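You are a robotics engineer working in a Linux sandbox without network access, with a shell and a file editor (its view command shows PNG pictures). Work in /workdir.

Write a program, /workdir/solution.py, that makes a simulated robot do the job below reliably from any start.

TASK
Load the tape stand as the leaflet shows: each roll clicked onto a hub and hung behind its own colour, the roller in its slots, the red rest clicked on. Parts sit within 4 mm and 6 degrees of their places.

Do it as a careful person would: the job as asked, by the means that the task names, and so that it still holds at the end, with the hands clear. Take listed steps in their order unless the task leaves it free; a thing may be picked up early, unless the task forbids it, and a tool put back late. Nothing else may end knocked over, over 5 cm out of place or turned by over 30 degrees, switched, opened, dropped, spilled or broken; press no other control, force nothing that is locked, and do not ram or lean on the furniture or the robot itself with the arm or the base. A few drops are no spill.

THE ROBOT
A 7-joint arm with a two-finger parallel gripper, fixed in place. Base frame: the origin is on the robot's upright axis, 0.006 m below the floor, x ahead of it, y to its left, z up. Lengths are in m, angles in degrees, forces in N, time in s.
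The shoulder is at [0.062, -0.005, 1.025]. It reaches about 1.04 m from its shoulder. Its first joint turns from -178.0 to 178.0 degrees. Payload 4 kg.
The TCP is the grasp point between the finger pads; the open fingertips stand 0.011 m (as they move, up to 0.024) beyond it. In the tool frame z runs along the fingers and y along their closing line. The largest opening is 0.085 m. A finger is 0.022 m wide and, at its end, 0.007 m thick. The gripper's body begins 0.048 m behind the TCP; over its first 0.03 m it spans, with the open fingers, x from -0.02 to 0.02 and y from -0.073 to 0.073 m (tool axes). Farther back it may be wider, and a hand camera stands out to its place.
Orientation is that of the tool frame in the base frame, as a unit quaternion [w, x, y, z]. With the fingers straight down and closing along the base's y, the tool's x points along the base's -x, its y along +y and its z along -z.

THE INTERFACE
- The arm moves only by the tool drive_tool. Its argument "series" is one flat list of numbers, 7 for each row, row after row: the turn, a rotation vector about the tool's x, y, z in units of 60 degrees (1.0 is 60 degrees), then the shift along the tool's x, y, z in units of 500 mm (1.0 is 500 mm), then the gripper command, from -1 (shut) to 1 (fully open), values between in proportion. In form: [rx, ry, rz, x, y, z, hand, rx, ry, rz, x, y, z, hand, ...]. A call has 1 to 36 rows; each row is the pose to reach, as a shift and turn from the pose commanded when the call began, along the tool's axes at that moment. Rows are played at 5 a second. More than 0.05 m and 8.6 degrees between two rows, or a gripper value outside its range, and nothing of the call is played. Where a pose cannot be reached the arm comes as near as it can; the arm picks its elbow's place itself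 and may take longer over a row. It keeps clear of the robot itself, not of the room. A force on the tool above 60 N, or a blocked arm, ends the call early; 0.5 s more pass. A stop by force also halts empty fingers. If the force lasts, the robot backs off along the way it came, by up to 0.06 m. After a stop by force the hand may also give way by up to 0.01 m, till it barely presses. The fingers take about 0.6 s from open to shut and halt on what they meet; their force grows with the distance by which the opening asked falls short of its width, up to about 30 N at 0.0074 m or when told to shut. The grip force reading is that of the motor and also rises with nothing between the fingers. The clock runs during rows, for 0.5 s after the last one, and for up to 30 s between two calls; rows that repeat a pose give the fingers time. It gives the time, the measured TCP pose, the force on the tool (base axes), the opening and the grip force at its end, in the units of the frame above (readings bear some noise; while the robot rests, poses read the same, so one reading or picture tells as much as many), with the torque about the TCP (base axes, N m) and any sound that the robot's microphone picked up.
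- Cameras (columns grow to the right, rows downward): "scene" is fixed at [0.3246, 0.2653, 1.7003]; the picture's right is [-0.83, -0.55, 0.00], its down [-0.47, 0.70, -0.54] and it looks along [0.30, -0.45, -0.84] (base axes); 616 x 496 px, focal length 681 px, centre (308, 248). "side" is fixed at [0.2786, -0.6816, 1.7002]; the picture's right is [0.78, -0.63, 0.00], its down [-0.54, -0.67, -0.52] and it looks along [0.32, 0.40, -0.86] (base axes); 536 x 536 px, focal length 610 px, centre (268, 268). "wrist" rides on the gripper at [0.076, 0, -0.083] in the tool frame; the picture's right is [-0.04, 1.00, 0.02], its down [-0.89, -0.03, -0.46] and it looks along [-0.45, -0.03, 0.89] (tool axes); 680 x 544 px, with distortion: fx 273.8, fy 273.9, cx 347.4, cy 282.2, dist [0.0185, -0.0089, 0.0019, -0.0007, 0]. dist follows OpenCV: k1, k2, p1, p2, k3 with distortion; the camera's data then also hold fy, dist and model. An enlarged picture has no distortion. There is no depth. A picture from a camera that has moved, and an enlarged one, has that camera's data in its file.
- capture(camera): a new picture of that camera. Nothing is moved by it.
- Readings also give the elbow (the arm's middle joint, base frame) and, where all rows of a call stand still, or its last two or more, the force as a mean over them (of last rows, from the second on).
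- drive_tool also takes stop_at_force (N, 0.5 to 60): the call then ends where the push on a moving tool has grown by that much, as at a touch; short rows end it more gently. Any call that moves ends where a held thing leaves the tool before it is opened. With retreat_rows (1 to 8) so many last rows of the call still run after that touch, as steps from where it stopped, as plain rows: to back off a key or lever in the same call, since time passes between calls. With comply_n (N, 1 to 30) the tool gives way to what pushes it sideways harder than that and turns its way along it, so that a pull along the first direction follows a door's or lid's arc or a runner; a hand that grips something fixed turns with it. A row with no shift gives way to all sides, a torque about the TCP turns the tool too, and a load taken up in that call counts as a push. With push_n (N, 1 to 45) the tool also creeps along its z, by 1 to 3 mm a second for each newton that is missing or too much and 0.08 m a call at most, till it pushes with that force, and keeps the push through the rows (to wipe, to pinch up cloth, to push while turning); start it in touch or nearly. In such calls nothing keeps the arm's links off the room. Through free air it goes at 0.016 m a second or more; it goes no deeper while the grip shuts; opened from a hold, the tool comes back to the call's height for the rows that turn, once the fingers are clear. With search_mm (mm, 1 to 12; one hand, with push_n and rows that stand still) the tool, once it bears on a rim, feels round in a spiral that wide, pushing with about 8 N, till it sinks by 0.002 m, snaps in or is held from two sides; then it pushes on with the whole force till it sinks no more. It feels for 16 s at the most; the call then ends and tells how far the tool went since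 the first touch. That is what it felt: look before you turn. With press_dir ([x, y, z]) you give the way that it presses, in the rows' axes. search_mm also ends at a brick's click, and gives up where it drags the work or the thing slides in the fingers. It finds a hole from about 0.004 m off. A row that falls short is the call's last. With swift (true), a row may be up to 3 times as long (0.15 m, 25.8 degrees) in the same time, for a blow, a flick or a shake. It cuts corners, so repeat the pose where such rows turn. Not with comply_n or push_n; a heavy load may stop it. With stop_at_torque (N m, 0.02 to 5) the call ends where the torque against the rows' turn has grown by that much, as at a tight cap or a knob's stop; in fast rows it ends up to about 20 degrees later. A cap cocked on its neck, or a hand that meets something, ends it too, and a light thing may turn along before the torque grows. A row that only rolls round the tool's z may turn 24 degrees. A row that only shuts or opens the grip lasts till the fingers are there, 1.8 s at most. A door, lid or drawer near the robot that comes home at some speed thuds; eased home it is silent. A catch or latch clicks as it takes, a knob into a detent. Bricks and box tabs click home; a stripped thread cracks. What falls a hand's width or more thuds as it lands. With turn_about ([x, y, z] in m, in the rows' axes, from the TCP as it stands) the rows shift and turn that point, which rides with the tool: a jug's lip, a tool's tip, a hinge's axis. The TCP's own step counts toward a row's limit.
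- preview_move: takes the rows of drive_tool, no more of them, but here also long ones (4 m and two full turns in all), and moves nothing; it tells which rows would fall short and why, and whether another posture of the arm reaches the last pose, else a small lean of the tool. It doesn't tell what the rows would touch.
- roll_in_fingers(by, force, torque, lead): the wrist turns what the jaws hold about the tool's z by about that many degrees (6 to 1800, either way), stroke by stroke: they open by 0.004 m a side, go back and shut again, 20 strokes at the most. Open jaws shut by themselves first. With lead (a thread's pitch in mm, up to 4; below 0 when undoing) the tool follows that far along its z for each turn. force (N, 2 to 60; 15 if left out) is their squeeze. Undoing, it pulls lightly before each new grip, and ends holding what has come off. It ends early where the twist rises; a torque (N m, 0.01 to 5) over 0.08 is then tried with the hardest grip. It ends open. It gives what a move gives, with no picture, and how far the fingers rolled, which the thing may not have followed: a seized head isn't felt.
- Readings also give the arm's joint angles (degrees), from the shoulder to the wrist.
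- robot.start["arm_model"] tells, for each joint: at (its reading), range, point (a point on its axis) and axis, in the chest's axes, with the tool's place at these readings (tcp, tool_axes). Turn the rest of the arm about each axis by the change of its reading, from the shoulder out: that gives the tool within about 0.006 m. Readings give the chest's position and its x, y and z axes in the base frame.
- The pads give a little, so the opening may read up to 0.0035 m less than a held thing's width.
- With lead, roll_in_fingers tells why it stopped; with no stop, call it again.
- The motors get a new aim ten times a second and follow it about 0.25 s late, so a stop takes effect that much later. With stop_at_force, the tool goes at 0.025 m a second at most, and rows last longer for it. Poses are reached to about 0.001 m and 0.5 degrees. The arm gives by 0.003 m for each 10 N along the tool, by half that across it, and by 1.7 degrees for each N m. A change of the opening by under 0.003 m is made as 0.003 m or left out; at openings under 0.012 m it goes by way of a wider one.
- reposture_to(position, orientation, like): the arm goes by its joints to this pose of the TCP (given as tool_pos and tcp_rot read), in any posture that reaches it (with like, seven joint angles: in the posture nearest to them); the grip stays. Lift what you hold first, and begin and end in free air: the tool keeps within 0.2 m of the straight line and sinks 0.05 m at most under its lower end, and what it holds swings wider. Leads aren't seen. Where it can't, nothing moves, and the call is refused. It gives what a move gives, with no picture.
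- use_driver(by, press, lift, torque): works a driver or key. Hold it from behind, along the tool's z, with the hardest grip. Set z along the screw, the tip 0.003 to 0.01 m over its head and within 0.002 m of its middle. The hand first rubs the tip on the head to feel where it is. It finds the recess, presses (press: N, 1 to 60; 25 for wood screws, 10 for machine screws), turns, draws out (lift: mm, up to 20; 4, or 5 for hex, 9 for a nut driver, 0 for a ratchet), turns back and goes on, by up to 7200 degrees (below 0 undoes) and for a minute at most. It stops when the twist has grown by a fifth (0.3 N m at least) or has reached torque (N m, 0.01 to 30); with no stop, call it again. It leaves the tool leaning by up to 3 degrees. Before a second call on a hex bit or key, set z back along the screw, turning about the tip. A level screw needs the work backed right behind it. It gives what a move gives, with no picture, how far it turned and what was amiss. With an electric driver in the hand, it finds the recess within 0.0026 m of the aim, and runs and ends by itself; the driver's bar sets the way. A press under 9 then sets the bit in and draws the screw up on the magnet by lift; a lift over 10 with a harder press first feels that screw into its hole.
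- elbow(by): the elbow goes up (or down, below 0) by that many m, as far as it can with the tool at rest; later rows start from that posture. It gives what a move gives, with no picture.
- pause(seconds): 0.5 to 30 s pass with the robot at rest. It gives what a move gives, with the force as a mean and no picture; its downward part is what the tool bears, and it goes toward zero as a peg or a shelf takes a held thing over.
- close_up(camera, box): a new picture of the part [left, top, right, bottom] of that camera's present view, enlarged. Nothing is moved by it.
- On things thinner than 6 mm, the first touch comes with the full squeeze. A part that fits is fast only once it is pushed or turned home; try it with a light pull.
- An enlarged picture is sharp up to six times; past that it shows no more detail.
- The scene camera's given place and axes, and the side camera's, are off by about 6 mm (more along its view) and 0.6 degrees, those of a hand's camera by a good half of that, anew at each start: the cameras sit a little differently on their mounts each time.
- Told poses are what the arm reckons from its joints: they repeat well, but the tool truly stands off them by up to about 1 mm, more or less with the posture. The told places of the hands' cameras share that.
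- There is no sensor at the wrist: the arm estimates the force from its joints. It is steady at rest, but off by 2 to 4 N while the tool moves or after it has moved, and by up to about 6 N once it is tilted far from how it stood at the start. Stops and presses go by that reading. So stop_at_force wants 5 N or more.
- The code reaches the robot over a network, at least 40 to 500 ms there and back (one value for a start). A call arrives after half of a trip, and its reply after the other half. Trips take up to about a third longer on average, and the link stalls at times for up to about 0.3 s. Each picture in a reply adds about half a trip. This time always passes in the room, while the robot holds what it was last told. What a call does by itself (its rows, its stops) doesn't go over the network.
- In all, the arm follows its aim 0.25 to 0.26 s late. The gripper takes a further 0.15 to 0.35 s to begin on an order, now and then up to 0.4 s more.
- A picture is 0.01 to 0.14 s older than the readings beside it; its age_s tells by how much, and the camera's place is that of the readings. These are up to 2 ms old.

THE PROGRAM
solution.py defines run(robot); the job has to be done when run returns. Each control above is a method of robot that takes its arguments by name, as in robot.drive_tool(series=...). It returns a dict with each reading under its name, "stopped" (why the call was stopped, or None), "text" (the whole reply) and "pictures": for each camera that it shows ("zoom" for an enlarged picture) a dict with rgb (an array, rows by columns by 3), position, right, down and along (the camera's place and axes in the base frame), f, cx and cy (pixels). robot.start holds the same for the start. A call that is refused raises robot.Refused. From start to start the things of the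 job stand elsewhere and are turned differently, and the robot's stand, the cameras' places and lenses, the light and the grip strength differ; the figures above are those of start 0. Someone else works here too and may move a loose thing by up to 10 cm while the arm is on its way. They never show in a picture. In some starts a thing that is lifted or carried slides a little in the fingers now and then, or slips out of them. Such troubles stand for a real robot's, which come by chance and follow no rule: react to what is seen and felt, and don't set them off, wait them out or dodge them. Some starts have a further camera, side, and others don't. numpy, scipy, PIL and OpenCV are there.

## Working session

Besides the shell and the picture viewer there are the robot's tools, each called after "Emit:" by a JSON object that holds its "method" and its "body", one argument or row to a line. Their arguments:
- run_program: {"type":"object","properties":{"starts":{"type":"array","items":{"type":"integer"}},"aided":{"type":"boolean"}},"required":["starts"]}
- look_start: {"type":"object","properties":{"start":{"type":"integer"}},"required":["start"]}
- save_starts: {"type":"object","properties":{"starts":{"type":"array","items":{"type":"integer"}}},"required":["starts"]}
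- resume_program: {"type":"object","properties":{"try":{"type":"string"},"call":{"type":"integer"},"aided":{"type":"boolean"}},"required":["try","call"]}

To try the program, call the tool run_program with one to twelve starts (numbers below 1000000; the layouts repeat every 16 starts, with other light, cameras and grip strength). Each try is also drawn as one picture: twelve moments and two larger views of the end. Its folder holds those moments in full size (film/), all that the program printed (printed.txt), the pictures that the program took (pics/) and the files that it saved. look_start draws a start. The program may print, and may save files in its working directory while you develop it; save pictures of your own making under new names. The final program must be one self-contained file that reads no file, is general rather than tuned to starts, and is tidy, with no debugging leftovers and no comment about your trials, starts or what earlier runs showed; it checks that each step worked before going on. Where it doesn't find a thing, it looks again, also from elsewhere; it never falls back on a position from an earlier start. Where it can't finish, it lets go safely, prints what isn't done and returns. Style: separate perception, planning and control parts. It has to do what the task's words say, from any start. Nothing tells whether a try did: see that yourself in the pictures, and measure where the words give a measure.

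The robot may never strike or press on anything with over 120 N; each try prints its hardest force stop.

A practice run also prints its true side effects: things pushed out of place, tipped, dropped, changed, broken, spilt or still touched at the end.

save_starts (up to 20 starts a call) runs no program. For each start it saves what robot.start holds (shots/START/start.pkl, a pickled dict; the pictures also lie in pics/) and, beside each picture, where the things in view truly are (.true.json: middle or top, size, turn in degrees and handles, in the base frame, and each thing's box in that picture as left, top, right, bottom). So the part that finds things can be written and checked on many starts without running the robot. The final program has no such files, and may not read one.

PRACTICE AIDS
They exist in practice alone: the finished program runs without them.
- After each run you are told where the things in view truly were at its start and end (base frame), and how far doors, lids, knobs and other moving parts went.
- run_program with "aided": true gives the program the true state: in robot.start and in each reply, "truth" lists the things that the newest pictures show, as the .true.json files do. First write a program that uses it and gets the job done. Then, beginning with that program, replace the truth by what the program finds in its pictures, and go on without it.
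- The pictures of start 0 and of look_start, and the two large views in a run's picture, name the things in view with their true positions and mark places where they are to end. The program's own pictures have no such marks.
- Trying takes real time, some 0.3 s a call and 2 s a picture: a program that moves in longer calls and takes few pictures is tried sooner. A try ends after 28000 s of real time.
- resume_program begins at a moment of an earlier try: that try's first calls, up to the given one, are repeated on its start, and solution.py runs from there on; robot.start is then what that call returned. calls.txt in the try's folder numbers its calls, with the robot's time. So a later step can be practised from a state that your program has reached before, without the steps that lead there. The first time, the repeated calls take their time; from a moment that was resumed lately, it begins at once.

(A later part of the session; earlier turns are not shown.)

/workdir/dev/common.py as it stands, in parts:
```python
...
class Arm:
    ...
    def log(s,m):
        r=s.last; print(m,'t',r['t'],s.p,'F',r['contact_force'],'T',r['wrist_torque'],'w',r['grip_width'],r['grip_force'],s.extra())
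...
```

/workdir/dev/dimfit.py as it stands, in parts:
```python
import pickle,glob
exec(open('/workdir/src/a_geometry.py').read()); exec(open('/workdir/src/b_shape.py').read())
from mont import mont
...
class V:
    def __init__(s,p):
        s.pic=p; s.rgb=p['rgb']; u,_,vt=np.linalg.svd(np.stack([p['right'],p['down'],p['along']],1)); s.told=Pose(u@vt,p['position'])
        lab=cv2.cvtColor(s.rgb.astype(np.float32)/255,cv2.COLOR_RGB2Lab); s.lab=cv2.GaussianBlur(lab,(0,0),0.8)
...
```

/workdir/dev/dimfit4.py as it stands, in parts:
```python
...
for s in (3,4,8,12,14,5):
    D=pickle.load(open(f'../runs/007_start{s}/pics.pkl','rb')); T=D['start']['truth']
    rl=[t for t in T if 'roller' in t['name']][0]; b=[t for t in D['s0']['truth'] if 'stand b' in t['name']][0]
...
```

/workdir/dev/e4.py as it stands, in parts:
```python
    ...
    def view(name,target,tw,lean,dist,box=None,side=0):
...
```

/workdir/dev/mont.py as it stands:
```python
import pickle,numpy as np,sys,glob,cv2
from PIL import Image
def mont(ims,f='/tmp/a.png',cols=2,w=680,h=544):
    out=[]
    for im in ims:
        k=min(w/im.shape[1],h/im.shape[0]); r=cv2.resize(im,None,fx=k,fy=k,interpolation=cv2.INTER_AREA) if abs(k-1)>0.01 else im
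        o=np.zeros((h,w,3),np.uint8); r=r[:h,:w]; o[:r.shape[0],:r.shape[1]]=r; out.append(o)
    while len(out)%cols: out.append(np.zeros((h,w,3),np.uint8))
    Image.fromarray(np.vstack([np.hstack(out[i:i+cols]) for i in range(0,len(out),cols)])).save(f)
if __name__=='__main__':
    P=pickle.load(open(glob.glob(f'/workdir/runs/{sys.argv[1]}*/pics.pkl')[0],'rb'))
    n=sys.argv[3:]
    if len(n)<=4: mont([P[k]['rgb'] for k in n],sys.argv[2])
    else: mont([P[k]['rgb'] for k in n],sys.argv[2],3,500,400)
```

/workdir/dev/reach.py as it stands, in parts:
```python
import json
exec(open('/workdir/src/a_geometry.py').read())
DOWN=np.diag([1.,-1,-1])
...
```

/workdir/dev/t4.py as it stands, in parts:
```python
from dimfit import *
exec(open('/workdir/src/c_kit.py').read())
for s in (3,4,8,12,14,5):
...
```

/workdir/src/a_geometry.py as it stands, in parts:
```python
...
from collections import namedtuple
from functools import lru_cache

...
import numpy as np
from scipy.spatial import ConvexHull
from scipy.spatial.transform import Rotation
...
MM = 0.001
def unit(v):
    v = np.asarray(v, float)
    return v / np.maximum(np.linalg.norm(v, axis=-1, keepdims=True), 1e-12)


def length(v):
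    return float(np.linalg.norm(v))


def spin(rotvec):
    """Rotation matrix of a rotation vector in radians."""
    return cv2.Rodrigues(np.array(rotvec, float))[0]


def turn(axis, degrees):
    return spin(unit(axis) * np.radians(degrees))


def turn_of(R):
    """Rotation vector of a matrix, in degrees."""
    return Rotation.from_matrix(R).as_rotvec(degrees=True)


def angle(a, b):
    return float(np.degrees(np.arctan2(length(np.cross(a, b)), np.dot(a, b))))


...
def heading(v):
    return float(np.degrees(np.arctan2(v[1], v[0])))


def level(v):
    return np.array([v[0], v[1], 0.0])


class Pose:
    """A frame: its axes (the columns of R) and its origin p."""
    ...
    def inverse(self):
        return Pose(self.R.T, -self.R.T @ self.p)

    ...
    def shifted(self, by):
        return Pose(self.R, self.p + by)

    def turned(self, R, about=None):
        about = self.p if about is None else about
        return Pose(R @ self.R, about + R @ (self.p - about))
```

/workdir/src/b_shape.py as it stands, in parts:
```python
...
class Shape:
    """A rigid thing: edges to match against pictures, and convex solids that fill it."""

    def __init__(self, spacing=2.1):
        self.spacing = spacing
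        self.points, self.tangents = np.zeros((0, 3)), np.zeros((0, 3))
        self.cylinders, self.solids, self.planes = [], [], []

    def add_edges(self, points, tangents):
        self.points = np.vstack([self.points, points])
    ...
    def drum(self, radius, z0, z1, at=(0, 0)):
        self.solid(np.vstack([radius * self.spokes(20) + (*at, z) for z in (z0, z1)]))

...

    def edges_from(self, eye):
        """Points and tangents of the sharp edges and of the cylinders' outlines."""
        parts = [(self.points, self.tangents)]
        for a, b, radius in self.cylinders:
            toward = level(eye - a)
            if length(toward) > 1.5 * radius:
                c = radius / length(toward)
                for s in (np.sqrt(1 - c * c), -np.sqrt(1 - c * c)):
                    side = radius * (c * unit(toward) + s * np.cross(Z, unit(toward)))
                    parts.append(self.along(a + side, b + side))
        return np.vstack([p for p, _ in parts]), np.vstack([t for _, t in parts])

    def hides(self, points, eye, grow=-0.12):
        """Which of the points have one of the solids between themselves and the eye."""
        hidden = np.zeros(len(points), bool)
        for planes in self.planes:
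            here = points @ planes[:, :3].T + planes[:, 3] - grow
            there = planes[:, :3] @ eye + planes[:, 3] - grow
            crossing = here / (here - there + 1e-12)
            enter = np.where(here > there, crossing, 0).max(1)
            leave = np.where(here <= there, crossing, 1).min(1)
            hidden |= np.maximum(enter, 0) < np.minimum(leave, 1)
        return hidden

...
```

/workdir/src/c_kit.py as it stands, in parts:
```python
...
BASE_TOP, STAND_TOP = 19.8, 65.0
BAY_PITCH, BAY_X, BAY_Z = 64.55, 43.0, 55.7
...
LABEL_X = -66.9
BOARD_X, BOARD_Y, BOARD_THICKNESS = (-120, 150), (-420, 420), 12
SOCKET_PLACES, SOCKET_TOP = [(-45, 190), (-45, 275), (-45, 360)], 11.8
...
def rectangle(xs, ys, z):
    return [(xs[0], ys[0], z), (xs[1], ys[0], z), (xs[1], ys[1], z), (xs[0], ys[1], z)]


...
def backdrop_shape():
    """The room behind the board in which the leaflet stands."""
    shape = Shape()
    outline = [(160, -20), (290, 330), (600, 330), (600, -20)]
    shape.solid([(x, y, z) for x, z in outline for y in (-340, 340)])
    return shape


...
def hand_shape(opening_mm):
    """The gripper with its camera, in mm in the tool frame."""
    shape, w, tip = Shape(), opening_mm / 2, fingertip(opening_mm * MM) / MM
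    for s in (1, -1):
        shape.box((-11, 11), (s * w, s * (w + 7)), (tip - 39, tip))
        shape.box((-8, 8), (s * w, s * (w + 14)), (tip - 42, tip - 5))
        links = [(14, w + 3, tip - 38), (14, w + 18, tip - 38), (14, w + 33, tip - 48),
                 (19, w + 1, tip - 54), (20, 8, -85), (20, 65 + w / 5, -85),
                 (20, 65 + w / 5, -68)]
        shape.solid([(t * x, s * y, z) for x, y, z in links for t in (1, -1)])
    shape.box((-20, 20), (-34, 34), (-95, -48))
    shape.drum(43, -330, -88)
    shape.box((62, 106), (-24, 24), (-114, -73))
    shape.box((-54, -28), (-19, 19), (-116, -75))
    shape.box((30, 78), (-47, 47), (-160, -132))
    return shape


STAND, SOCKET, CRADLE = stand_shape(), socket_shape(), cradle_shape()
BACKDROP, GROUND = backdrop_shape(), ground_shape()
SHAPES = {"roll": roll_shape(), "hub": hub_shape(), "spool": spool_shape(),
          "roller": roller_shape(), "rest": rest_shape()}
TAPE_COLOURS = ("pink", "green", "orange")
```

```bash
cd /workdir/src; python3 - <<'EOF'
import re
s=open('b_shape.py').read()
s=s.replace('''            there = planes[:, :3] @ eye + planes[:, 3] - grow
''','''            there = planes[:, :3] @ eye + planes[:, 3] - grow
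            if there.max() < 0:
                continue
''')
s+='''

class Thing:
    """A shape at a pose and a size (m for each mm of its drawing)."""

    def __init__(self, shape, pose, scale, kind=None, colour=None):
        self.shape, self.pose, self.scale = shape, pose, scale
        self.kind, self.colour = kind, colour

    def at(self, pose):
        return Thing(self.shape, pose, self.scale, self.kind, self.colour)

    def out(self, points):
        return self.pose.out(np.asarray(points, float) * self.scale)

    def into(self, points):
        return self.pose.into(points) / self.scale

    def corners(self):
        return self.out(self.shape.corners())

    def cloud(self):
        return self.out(self.shape.cloud)

    def hides(self, points, eye, grow):
        return self.shape.hides(self.into(points), self.into(eye), grow)

    def distance(self, points):
        return self.shape.distance(self.into(points)) * self.scale

    def bottom(self):
        return self.corners()[:, 2].min()
'''
s=s.replace('''    def edges_from(self, eye):''','''    @cached_property
    def cloud(self):
        """Points spread thinly over the shape, for clearance checks."""
        sides = [self.edges_from(eye)[0] for eye in (1e4 * X, 1e4 * Y)]
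        points = np.vstack([self.corners()] + sides)
        return points[np.unique((points / 4).round(), axis=0, return_index=True)[1]]

    def edges_from(self, eye):''').replace("def hides(self, points, eye, grow=-0.12)","def hides(self, points, eye, grow)")
open('b_shape.py','w').write(s)
s=open('a_geometry.py').read()
s=s.replace("import lru_cache","import cached_property, lru_cache")
s+='''
    def matrix(self):
        M = np.eye(4)
        M[:3, :3], M[:3, 3] = self.R, self.p
        return M

    def gap(self, other):
        """The distance and the angle between two poses."""
        return length(other.p - self.p), length(turn_of(self.R.T @ other.R))


def frame(x, z):
    return np.stack([x, np.cross(z, x), z], 1)


DOWN = frame(X, -Z)
'''
open('a_geometry.py','w').write(s)
s=open('c_kit.py').read()
s=s.replace("for y in (-340, 340)","for y in (-370, 320)").replace("(14, w + 33, tip - 48)","(14, w + 31, tip - 50)").replace("65 + w / 5","57 + w / 2.5").replace("shape.drum(43, -330, -88)","shape.drum(42, -330, -94)")
s=s.replace('''STAND, SOCKET, CRADLE =''','''def hand_at(tool, opening):
    return Thing(hand_shape(round(opening / MM)), tool, MM)


STAND, SOCKET, CRADLE =''')
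s+='''FULL_OPENING = 0.085

# How each part can lie on a flat top: its tilts, each with the height of its middle.
RESTING = {"roll": [(0, 9.5), (90, 28.6)],
           "hub": [(0, 24.2), (36, 21.2), (112, 13.1)],
           "spool": [(30, 22.3), (150, 22.3), (0, 24.5), (90, 28.6)],
           "roller": [(90, 9.0)],
           "rest": [(0, 7.9)]}


def resting_turns(tilt, step):
    return [turn(Z, yaw) @ turn(Y, tilt) for yaw in np.arange(0, 360, step)]


class Scene:
    """What is known of the bench: the stand, the board's fittings and the parts."""

    def __init__(self, stand, bay_colours):
        self.stand, self.scale, self.bay_colours = stand, stand.scale, bay_colours
        self.ground, self.backdrop, self.cradle = (
            Thing(shape, stand.pose, stand.scale) for shape in (GROUND, BACKDROP, CRADLE))
        self.sockets = [Thing(SOCKET, Pose(stand.pose.R, stand.out((x, y, 0))), stand.scale)
                        for x, y in SOCKET_PLACES]
        self.loose, self.placed = [], {}

    def part(self, kind, colour, pose):
        return Thing(SHAPES[kind], pose, self.scale, kind, colour)

    def things(self, but=None):
        """All that stands on the ground, except for one loose part."""
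        loose = [t for t in self.loose if but is None or not self.same(t, but)]
        return [self.stand, self.cradle, *self.sockets, *self.placed.values(), *loose]

    @staticmethod
    def same(a, b):
        if a.kind == "hub" or b.kind == "hub":
            return length(a.pose.p - b.pose.p) < 0.018
        return (a.colour or a.kind) == (b.colour or b.kind)

    def forget(self, part):
        self.loose = [t for t in self.loose if not self.same(t, part)]

    def note(self, part):
        self.forget(part)
        self.loose.append(part)

    def socket_under(self, part):
        near = [s for s in self.sockets if length(level(s.pose.p - part.pose.p)) < 0.006]
        return near[0] if near else None

    def floor_at(self, point):
        """The height of the flat top under a point."""
        x, y, _ = self.stand.into(point)
        on_board = BOARD_X[0] < x < BOARD_X[1] and BOARD_Y[0] < y < BOARD_Y[1]
        z = BASE_TOP if abs(x) < 80 and abs(y) < 115 else 0 if on_board else -BOARD_THICKNESS
        return self.stand.pose.p[2] + z * self.scale
'''
open('c_kit.py','w').write(s)
EOF
cat > d_perception.py <<'EOF'


# ======================================================================================
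# Perception
# ======================================================================================

# How far a fit may stray from its guess (mm, degrees), and how far it seeks edges (mm).
Leeway = namedtuple("Leeway", "shift height tilt yaw reach")
ROUGH = Leeway(10, 5, 8, 10, 7)
CLOSE = Leeway(4, 4, 5, 5, 4)
FIXED = Leeway(0.8, 0.8, 0.15, 0.2, 2.5)
FLAT = Leeway(30, 30, 0.3, 5, 8)

Fit = namedtuple("Fit", "thing support")


def told_camera(data):
    u, _, vt = np.linalg.svd(np.stack([data["right"], data["down"], data["along"]], 1))
    return Pose(u @ vt, data["position"])


class Picture:
    """An undistorted picture of the hand camera, with the camera's and the hand's pose."""

    def __init__(self, data, bracket, correction, opening):
        self.rgb = np.asarray(data["rgb"], np.float32) / 255
        self.size = np.array(self.rgb.shape[1::-1])
        self.f, self.centre = data["f"], np.array([data["cx"], data["cy"]]) - 0.5
        self.told = told_camera(data)
        self.camera = self.told @ correction
        self.hand = hand_at(self.told @ bracket.inverse(), opening)

    @cached_property
    def lab(self):
        return cv2.GaussianBlur(cv2.cvtColor(self.rgb, cv2.COLOR_RGB2Lab), (0, 0), 0.9)

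    @cached_property
    def faintest_edge(self):
        grain = np.median(np.linalg.norm(np.diff(self.lab[::4], axis=1), axis=2))
        return max(0.7, 1.8 * float(grain))

    def project(self, points):
        local = self.camera.into(points)
        return local[..., :2] / np.maximum(local[..., 2:], 1e-3) * self.f + self.centre

    def rays(self, pixels):
        xy = (np.asarray(pixels, float) - self.centre) / self.f
        return np.concatenate([xy, np.ones_like(xy[..., :1])], -1) @ self.camera.R.T

    def on_level(self, pixels, height):
        """Where the pixels' rays meet a level plane."""
        rays = self.rays(pixels)
        drop = height - self.camera.p[2]
        return self.camera.p + rays * drop / np.minimum(rays[..., 2:], -1e-3)

    def pixels_per_mm(self, point):
        return self.f * MM / max(self.camera.into(point)[2], 0.03)

    def shows(self, points, others=()):
        pixels = self.project(points)
        seen = ((pixels > 4) & (pixels < self.size - 5)).all(1)
        for thing, grow in [(self.hand, 1.0)] + [(other, 0.3) for other in others]:
            seen[seen] = ~thing.hides(points[seen], self.camera.p, grow)
        return seen

    def colour_at(self, points):
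        pixels = self.project(points[self.shows(points)]).round().astype(int)
        return np.median(self.rgb[pixels[:, 1], pixels[:, 0]], 0) if len(pixels) > 3 else None

    def outlines(self, thing, solids=None):
        return [cv2.convexHull(np.clip(self.project(thing.out(c)), -5e3, 5e3).astype(np.float32))
                for c in (thing.shape.solids if solids is None else solids)]


def paint(mask, outlines, value=1, origin=(0, 0)):
    for outline in outlines:
        corners = ((outline - origin) * 16).round().astype(np.int32)
        cv2.fillConvexPoly(mask, corners, value, cv2.LINE_8, 4)
    return mask


def disc(radius):
    return cv2.getStructuringElement(cv2.MORPH_ELLIPSE, (2 * max(1, round(radius)) + 1,) * 2)


# ---- Fitting a shape's edges to a picture ----

def visible_edges(thing, picture, others):
    """Edge points that the picture should show, with their pixels and normals."""
    eye = thing.into(picture.camera.p)
    points, tangents = thing.shape.edges_from(eye)
    seen = picture.shows(thing.out(points), others)
    seen[seen] = ~thing.shape.hides(points[seen], eye, -0.12)
    points, tangents = points[seen], tangents[seen]
    pixels = picture.project(thing.out(points))
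    along = unit(picture.project(thing.out(points + 0.1 * tangents)) - pixels)
    return points, pixels, along[:, ::-1] * (1, -1)


def edge_profiles(picture, pixels, normals, radius):
    """The strength of edges along each normal, in half-pixel steps."""
    steps = np.arange(-np.ceil(radius) - 1, np.ceil(radius) + 1.1, 0.5)
    colours = 0
    for aside in (-1.7, 0, 1.7):
        middles = pixels + aside * normals[:, ::-1] * (1, -1)
        grid = (middles[:, None] + steps[:, None] * normals[:, None]).astype(np.float32)
        colours = colours + cv2.remap(picture.lab, grid, None, cv2.INTER_CUBIC,
                                      borderMode=cv2.BORDER_REPLICATE) / 3
    strength = np.linalg.norm(colours[:, 2:] - colours[:, :-2], axis=2)
    return steps[1:-1], strength / picture.faintest_edge


def best_shift(picture, pixels, normals, radius):
    """The shift in the picture that puts most of the points on edges."""
    steps, strength = edge_profiles(picture, pixels, normals, radius)
    votes = cv2.GaussianBlur(np.log(np.clip(strength, 1, 6)), (0, 1), max(1.0, radius / 6))
    grid = np.linspace(-radius, radius, 25)
    shifts = np.array([s for s in itertools.product(grid, grid) if np.hypot(*s) <= radius])
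    columns = ((normals @ shifts.T - steps[0]) * 2).round().astype(int)
    return shifts[np.take_along_axis(votes, columns, 1).sum(0).argmax()]


def nearest_edges(picture, pixels, normals, radius):
    """For each point, the offset of the likeliest edge along its normal, and a weight."""
    steps, strength = edge_profiles(picture, pixels, normals, radius)
    before, here, after = strength[:, :-2], strength[:, 1:-1], strength[:, 2:]
    nearness = np.exp(-(steps[1:-1] / radius) ** 2)
    score = np.where((here > before) & (here >= after) & (here > 1), here ** 0.5 * nearness, 0)
    pick = np.arange(len(pixels)), score.argmax(1)
    a, b, c = before[pick], here[pick], after[pick]
    offsets = steps[1:-1][pick[1]] + 0.25 * (a - c) / np.minimum(a - 2 * b + c, -1e-6)
    found = score[pick] > 0
    return np.where(found, offsets, 0), np.where(found, np.minimum(b / 3, 1), 0)


def fit(thing, picture, leeway, others=()):
    """Move a thing until its edges lie on the picture's. Support is the share that do."""
    guess = thing.pose
    spread = np.r_[np.radians([leeway.tilt, leeway.tilt, leeway.yaw]),
                   MM * np.array([leeway.shift, leeway.shift, leeway.height])]

    def moved(state):
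        change = state * spread
        return thing.at(Pose(spin(change[:3]) @ guess.R, guess.p + change[3:]))

    zoom = picture.pixels_per_mm(guess.p)
    reach, state = max(3.0, leeway.reach * zoom), np.zeros(6)
    for stage, share in enumerate((0.5, 0.5, 0.4, 0.3, 0.2, 0.15, 0.1, 0.07, 0)):
        points, pixels, normals = visible_edges(moved(state), picture, others)
        if len(points) < 15:
            return Fit(thing, 0.0)
        if stage == 0:
            pixels = pixels + best_shift(picture, pixels, normals, reach)
        radius = max(2.5, share * reach)
        offsets, weights = nearest_edges(picture, pixels, normals, radius)

        def misses(state):
            shown = picture.project(moved(state).out(points))
            return ((shown - pixels) * normals).sum(1) - offsets

        miss = misses(state)
        J = np.stack([(misses(state + 1e-4 * e) - miss) / 1e-4 for e in np.eye(6)], 1)
        left = offsets
        for _ in range(5):
            w = weights / (1 + (left / (0.25 * radius)) ** 2) * 2 / radius
            step = -np.linalg.solve(J.T @ (J * w[:, None]) + np.eye(6), J.T @ (w * miss) + state)
            left = miss + J @ step
        state = state + step
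    agree = (weights > 0) & (abs(left) < max(0.8, 0.22 * zoom))
    return Fit(moved(state), float(agree.sum() / (len(points) + 15)))


def best_fit(guesses, picture, leeway, others=(), enough=1.0):
    best = None
    for guess in guesses:
        result = fit(guess, picture, leeway, others)
        if best is None or result.support > best.support:
            best = result
        if best.support > enough:
            break
    return best


# ---- The stand ----

def green_patches(picture):
    """Green bars shaped like a field of the label: middle, direction and length of each,
    as they would be on a level plane 1 m under the camera."""
    rgb = cv2.GaussianBlur(picture.rgb, (0, 0), 0.7) + 0.02
    grey = rgb[rgb.min(2) > 0.7 * rgb.max(2)]
    rgb = rgb / (np.median(grey, 0) if len(grey) else 1)
    green = (rgb[..., 1] > 1.14 * np.maximum(rgb[..., 0], rgb[..., 2])).astype(np.uint8)
    green = cv2.morphologyEx(green, cv2.MORPH_CLOSE, disc(3))
    patches = []
    for contour in cv2.findContours(green, cv2.RETR_EXTERNAL, cv2.CHAIN_APPROX_NONE)[0]:
        if cv2.contourArea(contour) < 40:
            continue
        flat = picture.on_level(contour[:, 0], picture.camera.p[2] - 1)
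        middle, (a, b), degrees = cv2.minAreaRect(flat[:, :2].astype(np.float32))
        if 2.5 * min(a, b) < max(a, b) < 7 * min(a, b):
            patches.append((abs(np.log(max(a, b) / min(a, b) / 4)), np.r_[middle, flat[0, 2]],
                            degrees + 90 * (a < b), max(a, b)))
    return [patch[1:] for patch in sorted(patches, key=lambda patch: patch[0])]


def stand_guesses(picture, patch, scale):
    """The stands of a given size that would show this green field; their labels face us."""
    middle, direction, size = patch
    field = picture.camera.p + (middle - picture.camera.p) * 58.4 * scale / size
    R = max((turn(Z, direction + side) for side in (90, -90)), key=lambda R: R[:, 0] @ field)
    return [Thing(STAND, Pose(R, field - R @ (LABEL_X, y, BASE_TOP) * scale), scale)
            for y in (0, BAY_PITCH, -BAY_PITCH)]


def find_stand(picture, scale):
    guesses = [g for patch in green_patches(picture)[:3]
               for g in stand_guesses(picture, patch, scale)]
    best = best_fit(guesses, picture, FLAT, enough=0.6)
    return best.thing if best and best.support > 0.45 else None


def calibrate(sightings):
    """From (picture, stand) pairs: the stand's true pose and size, the error of the
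    camera's told pose, and the worst disagreement that remains (mm)."""
    last = sightings[-1][1]

    def unpack(v):
        stand = Thing(STAND, Pose(turn(Z, v[3]), v[:3] * MM), v[4] * MM / 100)
        return stand, Pose(spin(np.radians(v[5:8])), v[8:] * MM)

    def disagreements(v):
        stand, correction = unpack(v)
        for picture, seen in sightings:
            local = picture.camera.inverse() @ seen.pose
            pose = picture.told @ correction @ Pose(local.R, local.p * stand.scale / seen.scale)
            middle = (0, 0, 30)
            yield ((stand.at(pose).out(middle) - stand.out(middle)) / MM,
                   turn_of(pose.R @ stand.pose.R.T))

    def residuals(v):
        terms = [np.r_[shift / 0.35, degrees / 0.08] for shift, degrees in disagreements(v)]
        return np.concatenate(terms + [v[5:8] / 0.3, v[8:] / 3])

    start = np.r_[last.pose.p / MM, heading(last.pose.x), last.scale * 100 / MM, np.zeros(6)]
    best = least_squares(residuals, start).x
    return *unpack(best), max(length(shift) for shift, _ in disagreements(best))


def read_label(picture, stand):
    """The colours of the three bays, from left to right."""
    colours = [picture.colour_at(stand.out([(LABEL_X + a, y + b, BASE_TOP) for a in (-4, 0, 4)
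                                            for b in (-26, -23, 23, 26)]))
               for y in (BAY_PITCH, 0, -BAY_PITCH)]
    if any(colour is None for colour in colours):
        return None
    r, g, b = np.array(colours).T + 0.02
    green = int(np.argmax(g / r))
    pink, orange = sorted({0, 1, 2} - {green}, key=lambda i: g[i] / b[i])
    return [name for _, name in sorted(zip((pink, green, orange), TAPE_COLOURS))]


# ---- Loose parts ----

class Overview:
    """Finds loose parts in a wide picture by their colours and silhouettes."""

    WOOD = np.array([0.66, 0.53, 0.35], np.float32)

    def __init__(self, picture, scene):
        self.picture, self.scene = picture, scene
        board = [(x, y, 0) for x in range(-110, 150, 15) for y in range(-410, 420, 15)
                 if abs(y) > 135 or abs(x) > 95]
        wood = picture.colour_at(scene.stand.out(board))
        gain = 1 if wood is None else self.WOOD / np.maximum(wood, 0.02)
        self.rgb = cv2.GaussianBlur(picture.rgb * gain, (0, 0), 0.7) + 0.005
        self.zoom = picture.f * scene.scale / (picture.camera.p[2] - scene.stand.pose.p[2])
        self.usable = self.usable_pixels()

    def usable_pixels(self):
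        """Where the picture shows the bench and not the hand, the leaflet or fixed things."""
        picture, scene, stand = self.picture, self.scene, self.scene.stand
        width, height = picture.size
        grid = np.stack(np.meshgrid(np.arange(2, width, 5), np.arange(2, height, 5)), -1)
        points = picture.on_level(grid.reshape(-1, 2), stand.pose.p[2])
        local = stand.into(points)
        free = (abs(local[:, 0] + 60) < 400) & (abs(local[:, 1]) < 620)
        free &= ~picture.hand.hides(points, picture.camera.p, 2)
        free &= ~scene.backdrop.hides(points, picture.camera.p, -12)
        usable = cv2.resize(free.reshape(grid.shape[:2]).astype(np.uint8), (width, height),
                            interpolation=cv2.INTER_NEAREST)
        plate, fittings = STAND.solids[0], STAND.solids[1:]
        label = rectangle((-80, LABEL_X + 11), (-104, 104), BASE_TOP)
        fixed = paint(np.zeros_like(usable), picture.outlines(stand, [plate]))
        paint(fixed, picture.outlines(stand, [rectangle((-75, 75), (-110, 110), BASE_TOP)]), 0)
        paint(fixed, picture.outlines(stand, fittings + [label]))
        for thing in scene.placed.values():
            paint(fixed, picture.outlines(thing))
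        return (usable > 0) & (cv2.dilate(fixed, disc(1)) == 0)

    def masks(self, look):
        """Pixel masks for a colour, from strict to lenient."""
        r, g, b = cv2.split(self.rgb)
        hue, saturation, _ = cv2.split(cv2.cvtColor(self.rgb, cv2.COLOR_RGB2HSV))
        hue = np.where(hue > 240, hue - 360, hue)
        if look == "white":
            ground = cv2.morphologyEx(b, cv2.MORPH_OPEN, disc(30 * self.zoom))
            return [b > k * ground for k in (1.9, 1.55, 1.3, 1.17)]
        if look == "dark":
            ground = cv2.morphologyEx(r, cv2.MORPH_CLOSE, disc(22 * self.zoom))
            return [(r < k * ground) & (r < 1.6 * g) for k in (0.5, 0.65, 0.8)]
        if look == "green":
            return [(g > 1.06 * r) & (g > 1.22 * b)]
        lowest, highest, palest = {"pink": (-50, 12, 0.2), "red": (-15, 15, 0.4),
                                   "orange": (13, 33, 0.53)}[look]
        tint = (hue > lowest) & (hue < highest) & (saturation > palest)
        return [tint & (r > k * g) for k in (1.6, 1.38)]

    def lying_poses(self, kind):
        """(axes, height of the middle in mm) of the ways in which a part may be found."""
        ways = RESTING[kind] + ([(25, 20)] if kind == "roll" else [])
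        if kind in ("roller", "rest"):
            return [(R, height) for tilt, height in ways for R in resting_turns(tilt, 3)[:60]]
        return [(R, height) for tilt, height in ways
                for R in resting_turns(tilt, 20 if tilt else 360)]

    def lay(self, part, pixel, height):
        """The part with its middle on a pixel's ray, at a height over what is under it."""
        point = self.picture.on_level(pixel, self.scene.stand.pose.p[2] + height * part.scale)
        point = self.picture.on_level(pixel, self.scene.floor_at(point) + height * part.scale)
        return part.at(Pose(part.pose.R, point))

    def match(self, part, height, mask, box):
        """Slide a part's silhouette over a blob; gives the best overlap and the part there."""
        picture = self.picture
        x, y, w, h = box
        part = self.lay(part, (x + w / 2, y + h / 2), height)
        solids = {"spool": SHAPES["roll"].solids, "roller": part.shape.solids[:1],
                  "hub": part.shape.solids[:4]}.get(part.kind)
        outlines = picture.outlines(part, solids)
        rim = max(2, round(6 * self.zoom))
        corners = np.vstack(outlines)[:, 0]
        origin = np.floor(corners.min(0)) - rim
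        tw, th = (np.ceil(corners.max(0)) + rim + 1 - origin).astype(int)
        if max(tw, th) > 600:
            return 0.0, part
        body = paint(np.zeros((th, tw), np.float32), outlines, origin=origin)
        around = cv2.dilate(body, disc(rim)) - body
        slack = abs(np.array([w - tw, h - th]) + 2 * rim) // 2 + rim
        crop = np.float32([[1, 0, slack[0] - origin[0]], [0, 1, slack[1] - origin[1]]])
        size = (int(tw + 2 * slack[0]), int(th + 2 * slack[1]))
        blob, usable = (cv2.warpAffine(m.view(np.uint8), crop, size).astype(np.float32)
                        for m in (mask, self.usable))
        inside, outside, shown = (cv2.matchTemplate(image, template, cv2.TM_CCORR) for
                                  image, template in ((blob, body), (blob, around), (usable, body)))
        overlap = inside / (0.7 * shown + 0.3 * body.sum() + outside)
        _, best, _, place = cv2.minMaxLoc(overlap)
        return best, self.lay(part, picture.project(part.pose.p) + place - slack, height)

    def find(self, kind, colour=None):
        """Sightings of a kind of part, best first: each its overlap and its likely poses."""
        look = colour or {"hub": "white", "roller": "dark", "rest": "red"}[kind]
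        area = {"hub": 1100, "roller": 3300, "rest": 3900}.get(kind, 2600) * self.zoom ** 2
        poses = self.lying_poses(kind)
        sightings = []
        for mask in self.masks(look):
            mask = cv2.morphologyEx((mask & self.usable).astype(np.uint8), cv2.MORPH_OPEN, disc(1))
            joined = cv2.morphologyEx(mask, cv2.MORPH_CLOSE, disc(2))
            for contour in cv2.findContours(joined, cv2.RETR_EXTERNAL, cv2.CHAIN_APPROX_NONE)[0]:
                if not 0.25 * area < cv2.contourArea(contour) < 4 * area:
                    continue
                blob = cv2.drawContours(np.zeros_like(mask), [contour], 0, 1, -1) > 0
                blob &= self.usable
                matches = sorted((self.match(self.scene.part(kind, colour, Pose(R)), height, blob,
                                             cv2.boundingRect(contour)) for R, height in poses),
                                 key=lambda match: -match[0])
                if matches[0][0] > 0.6:
                    sightings.append((matches[0][0], distinct([m[1] for m in matches])))
        kept = []
        for overlap, parts in sorted(sightings, key=lambda sighting: -sighting[0]):
            if all(length(parts[0].pose.p - other[0].pose.p) > 0.022 for _, other in kept):
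                kept.append((overlap, parts))
        return kept


def distinct(parts):
    """The likeliest poses that differ clearly, with those that look the same from afar."""
    if parts[0].kind in ("roller", "rest"):
        return lookalikes(parts[0])
    kept = []
    for part in parts:
        unlike = all(25 < angle(part.pose.z, other.pose.z) < (181 if part.kind == "hub" else 155)
                     for other in kept)
        if unlike and (len(kept) < 5 or part.pose.z[2] > 0.99):
            kept.append(part)
    return [twin for part in kept for twin in lookalikes(part)]


def lookalikes(part):
    """A part's pose and the others of nearly the same silhouette."""
    twins = {"spool": [turn(X, 180)], "rest": [turn(Y, 90)]}.get(part.kind, [])
    return [part] + [part.at(part.pose @ Pose(R)) for R in twins]


def slid_poses(part, tool):
    """A held part's pose as expected, then as it might be after sliding in the fingers."""
    yield part
    pads = tool.out((0, 0, 0.01))
    for along, degrees in itertools.product((0, 8, -8, 18, -18), (0, 8, -8, 18, -18, 32, -32)):
        for out in (2, 9):
            pose = part.pose.turned(turn(tool.y, degrees), pads)
            yield part.at(pose.shifted(MM * (along * tool.x + out * tool.z)))
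EOF
sed -i 's/^from scipy.spatial import ConvexHull/from scipy.optimize import least_squares\nfrom scipy.spatial import ConvexHull/' a_geometry.py
cd ../dev; cat > lib.py <<'EOF'
import glob,pickle,time,sys
for f in sorted(glob.glob('/workdir/src/[a-z]_*.py')): exec(compile(open(f).read(),f,'exec'))
from mont import mont
np.set_printoptions(precision=4,suppress=True,linewidth=170)
def overlay(pic,things,others=()):
    im=(pic.rgb*255).astype(np.uint8).copy()
    for t in things:
        for a in visible_edges(t,pic,others)[1]: cv2.circle(im,tuple((a*16).astype(int)),12,(0,255,255),-1,cv2.LINE_AA,4)
    return im
def tool_of(r): q=r['tcp_rot']; return Pose(Rotation.from_quat([*q[1:],q[0]]).as_matrix(),r['tool_pos'])
EOF
cat > t5.py <<'EOF'
from lib import *
for s in (3,4,8,12,14,5):
    D=pickle.load(open(f'../runs/007_start{s}/pics.pkl','rb')); T=D['start']['truth']
    br=tool_of(D['start']).inverse()@told_camera(D['start']['pictures']['wrist'])
    S=[]; t0=time.time(); sup=[]
    for k in ('out','s0','s1','s2','s3'):
        p=Picture(D[k],br,Pose(),0.085); st=find_stand(p,0.00096)
        if st is None: sup.append((None,len(green_patches(p)))); continue
        f=fit(st,p,CLOSE); sup.append((round(f.support,2),len(green_patches(p)))); S.append((p,f.thing))
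    stand,cor,worst=calibrate(S)
    print(s,sup,stand.pose.p,round(stand.scale*1e3,4),cor.p*1e3,round(worst,2),read_label(*S[1]),round(time.time()-t0,1))
    sc=Scene(stand,None)
    for k in ('left','right'):
        t0=time.time(); o=Overview(Picture(D[k],br,cor,0.085),sc); out=[]
        for kind,c in [('roll',c) for c in TAPE_COLOURS]+[('hub',None),('roller',None),('rest',None)]:
            for ov,parts in o.find(kind,c):
                e=min(length(parts[0].pose.p-t['centre']) for t in T if (c or kind) in t['name'])
                out.append(f"{c or kind} {ov:.2f} e{e*1e3:.0f} t{angle(parts[0].pose.z,Z):.0f}")
        print('   ',k,'; '.join(out),round(time.time()-t0,1))
EOF
python3 t5.py
```

```text
3 [(0.6, 3), (0.83, 1), (0.81, 1), (0.91, 1), (0.89, 1)] [ 0.6262 -0.2041  0.7274] 0.8763 [ 0.3413 -2.6623 -0.2966] 1.27 ['pink', 'green', 'orange'] 2.2
    left pink 0.98 e2 t0; green 0.98 e0 t0; orange 0.98 e9 t25; hub 0.96 e1 t0; hub 0.96 e6 t36; hub 0.95 e6 t36; hub 0.79 e112 t112; hub 0.76 e95 t36; hub 0.73 e107 t112; hub 0.72 e110 t36; hub 0.72 e243 t112; hub 0.61 e73 t112; hub 0.61 e283 t112; roller 0.69 e233 t90 3.3
    right hub 0.77 e281 t112; hub 0.70 e487 t112; hub 0.68 e313 t112; hub 0.66 e513 t112; hub 0.63 e452 t112; roller 0.89 e6 t90; rest 0.83 e3 t0 2.2
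4 [(0.58, 3), (0.84, 1), (0.83, 1), (0.9, 1), (0.89, 2)] [ 0.6849 -0.3117  0.7471] 1.0306 [1.3531 0.2778 4.8204] 1.37 ['pink', 'green', 'orange'] 1.8
    left pink 0.97 e1 t0; green 0.98 e2 t0; orange 0.97 e12 t25; hub 0.97 e2 t0; hub 0.96 e1 t0; hub 0.96 e1 t0; hub 0.76 e134 t112; hub 0.75 e114 t112; hub 0.70 e110 t36; hub 0.64 e107 t112; roller 0.72 e296 t90; roller 0.70 e546 t90 4.4
    right hub 0.74 e799 t112; hub 0.73 e314 t112; hub 0.70 e242 t112; hub 0.62 e478 t112; roller 0.73 e12 t90; roller 0.71 e116 t90; roller 0.62 e257 t90; rest 0.84 e2 t0 4.9
8 [(0.77, 1), (0.88, 1), (0.91, 1), (0.93, 1), (0.94, 1)] [ 0.6626 -0.2733  0.8504] 1.0354 [-1.0916  4.4646  5.6611] 1.25 ['pink', 'green', 'orange'] 1.7
    left pink 0.97 e1 t0; green 0.98 e1 t0; orange 0.97 e12 t25; orange 0.64 e438 t25; hub 0.98 e1 t0; hub 0.97 e6 t36; hub 0.96 e1 t0; hub 0.79 e74 t36; hub 0.77 e138 t112; hub 0.75 e123 t112; hub 0.75 e106 t36; hub 0.65 e261 t112; hub 0.63 e168 t112; hub 0.62 e284 t112; hub 0.61 e308 t112; roller 0.79 e306 t90; roller 0.64 e675 t90 6.0
    right hub 0.72 e395 t112; hub 0.67 e316 t112; hub 0.65 e404 t112; hub 0.64 e567 t112; hub 0.64 e460 t112; hub 0.62 e556 t112; hub 0.61 e579 t112; roller 0.77 e8 t90; roller 0.61 e123 t90; rest 0.85 e2 t0 4.4
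12 [(0.71, 2), (0.88, 1), (0.84, 1), (0.92, 4), (0.9, 1)] [ 0.6808 -0.0888  0.8234] 0.9537 [1.4518 2.8709 0.1524] 1.55 ['pink', 'green', 'orange'] 1.8
    left pink 0.98 e2 t0; green 0.98 e1 t0; orange 0.98 e10 t25; hub 0.97 e1 t0; hub 0.97 e6 t36; hub 0.91 e1 t36; hub 0.77 e56 t112; hub 0.75 e104 t0; hub 0.75 e76 t36; hub 0.68 e89 t112; hub 0.64 e98 t112; roller 0.77 e368 t90; roller 0.72 e276 t90 4.2
    right hub 0.89 e2 t36; hub 0.77 e303 t112; hub 0.77 e459 t112; hub 0.76 e82 t36; hub 0.75 e83 t112; hub 0.73 e540 t112; hub 0.73 e260 t112; hub 0.71 e516 t112; hub 0.68 e221 t112; hub 0.68 e486 t36; hub 0.65 e499 t112; roller 0.90 e6 t90; rest 0.88 e4 t0 3.8
14 [(None, 3), (0.84, 1), (0.83, 1), (0.94, 2), (0.86, 2)] [ 0.6355 -0.1937  0.7563] 1.0302 [0.2653 1.4626 4.6086] 0.37 ['pink', 'green', 'orange'] 2.5
    left pink 0.96 e1 t0; green 0.96 e3 t0; orange 0.98 e12 t25; hub 0.96 e2 t0; hub 0.95 e1 t0; hub 0.95 e6 t36; hub 0.77 e124 t112; hub 0.76 e89 t36; hub 0.66 e103 t112; hub 0.64 e47 t112; hub 0.62 e61 t112; roller 0.87 e475 t90; roller 0.63 e303 t90 3.2
    right hub 0.75 e316 t112; hub 0.75 e125 t112; hub 0.74 e585 t112; hub 0.74 e360 t112; hub 0.68 e444 t112; hub 0.62 e274 t112; hub 0.61 e297 t112; roller 0.87 e8 t90; roller 0.86 e355 t90; rest 0.81 e2 t0 3.5
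5 [(0.72, 1), (0.84, 1), (0.88, 1), (0.93, 2), (0.86, 1)] [ 0.6906 -0.0252  0.8474] 1.0118 [-2.2924  1.2303  5.6854] 0.37 ['pink', 'green', 'orange'] 1.8
    left pink 0.98 e1 t0; green 0.98 e1 t0; orange 0.98 e1 t0; hub 0.97 e1 t0; hub 0.97 e1 t0; hub 0.96 e1 t0; hub 0.79 e137 t112; hub 0.77 e125 t36; hub 0.66 e66 t112; hub 0.61 e228 t112; hub 0.60 e286 t112; roller 0.78 e461 t90; roller 0.63 e310 t90 5.1
    right pink 0.69 e653 t90; hub 0.79 e122 t112; hub 0.74 e510 t36; hub 0.71 e262 t112; hub 0.70 e468 t112; hub 0.68 e572 t112; hub 0.67 e578 t112; hub 0.64 e86 t36; hub 0.63 e449 t112; hub 0.62 e166 t36; hub 0.60 e219 t112; roller 0.85 e6 t90; roller 0.82 e372 t90; roller 0.71 e289 t90; roller 0.60 e328 t90; rest 0.91 e3 t0 5.0
```

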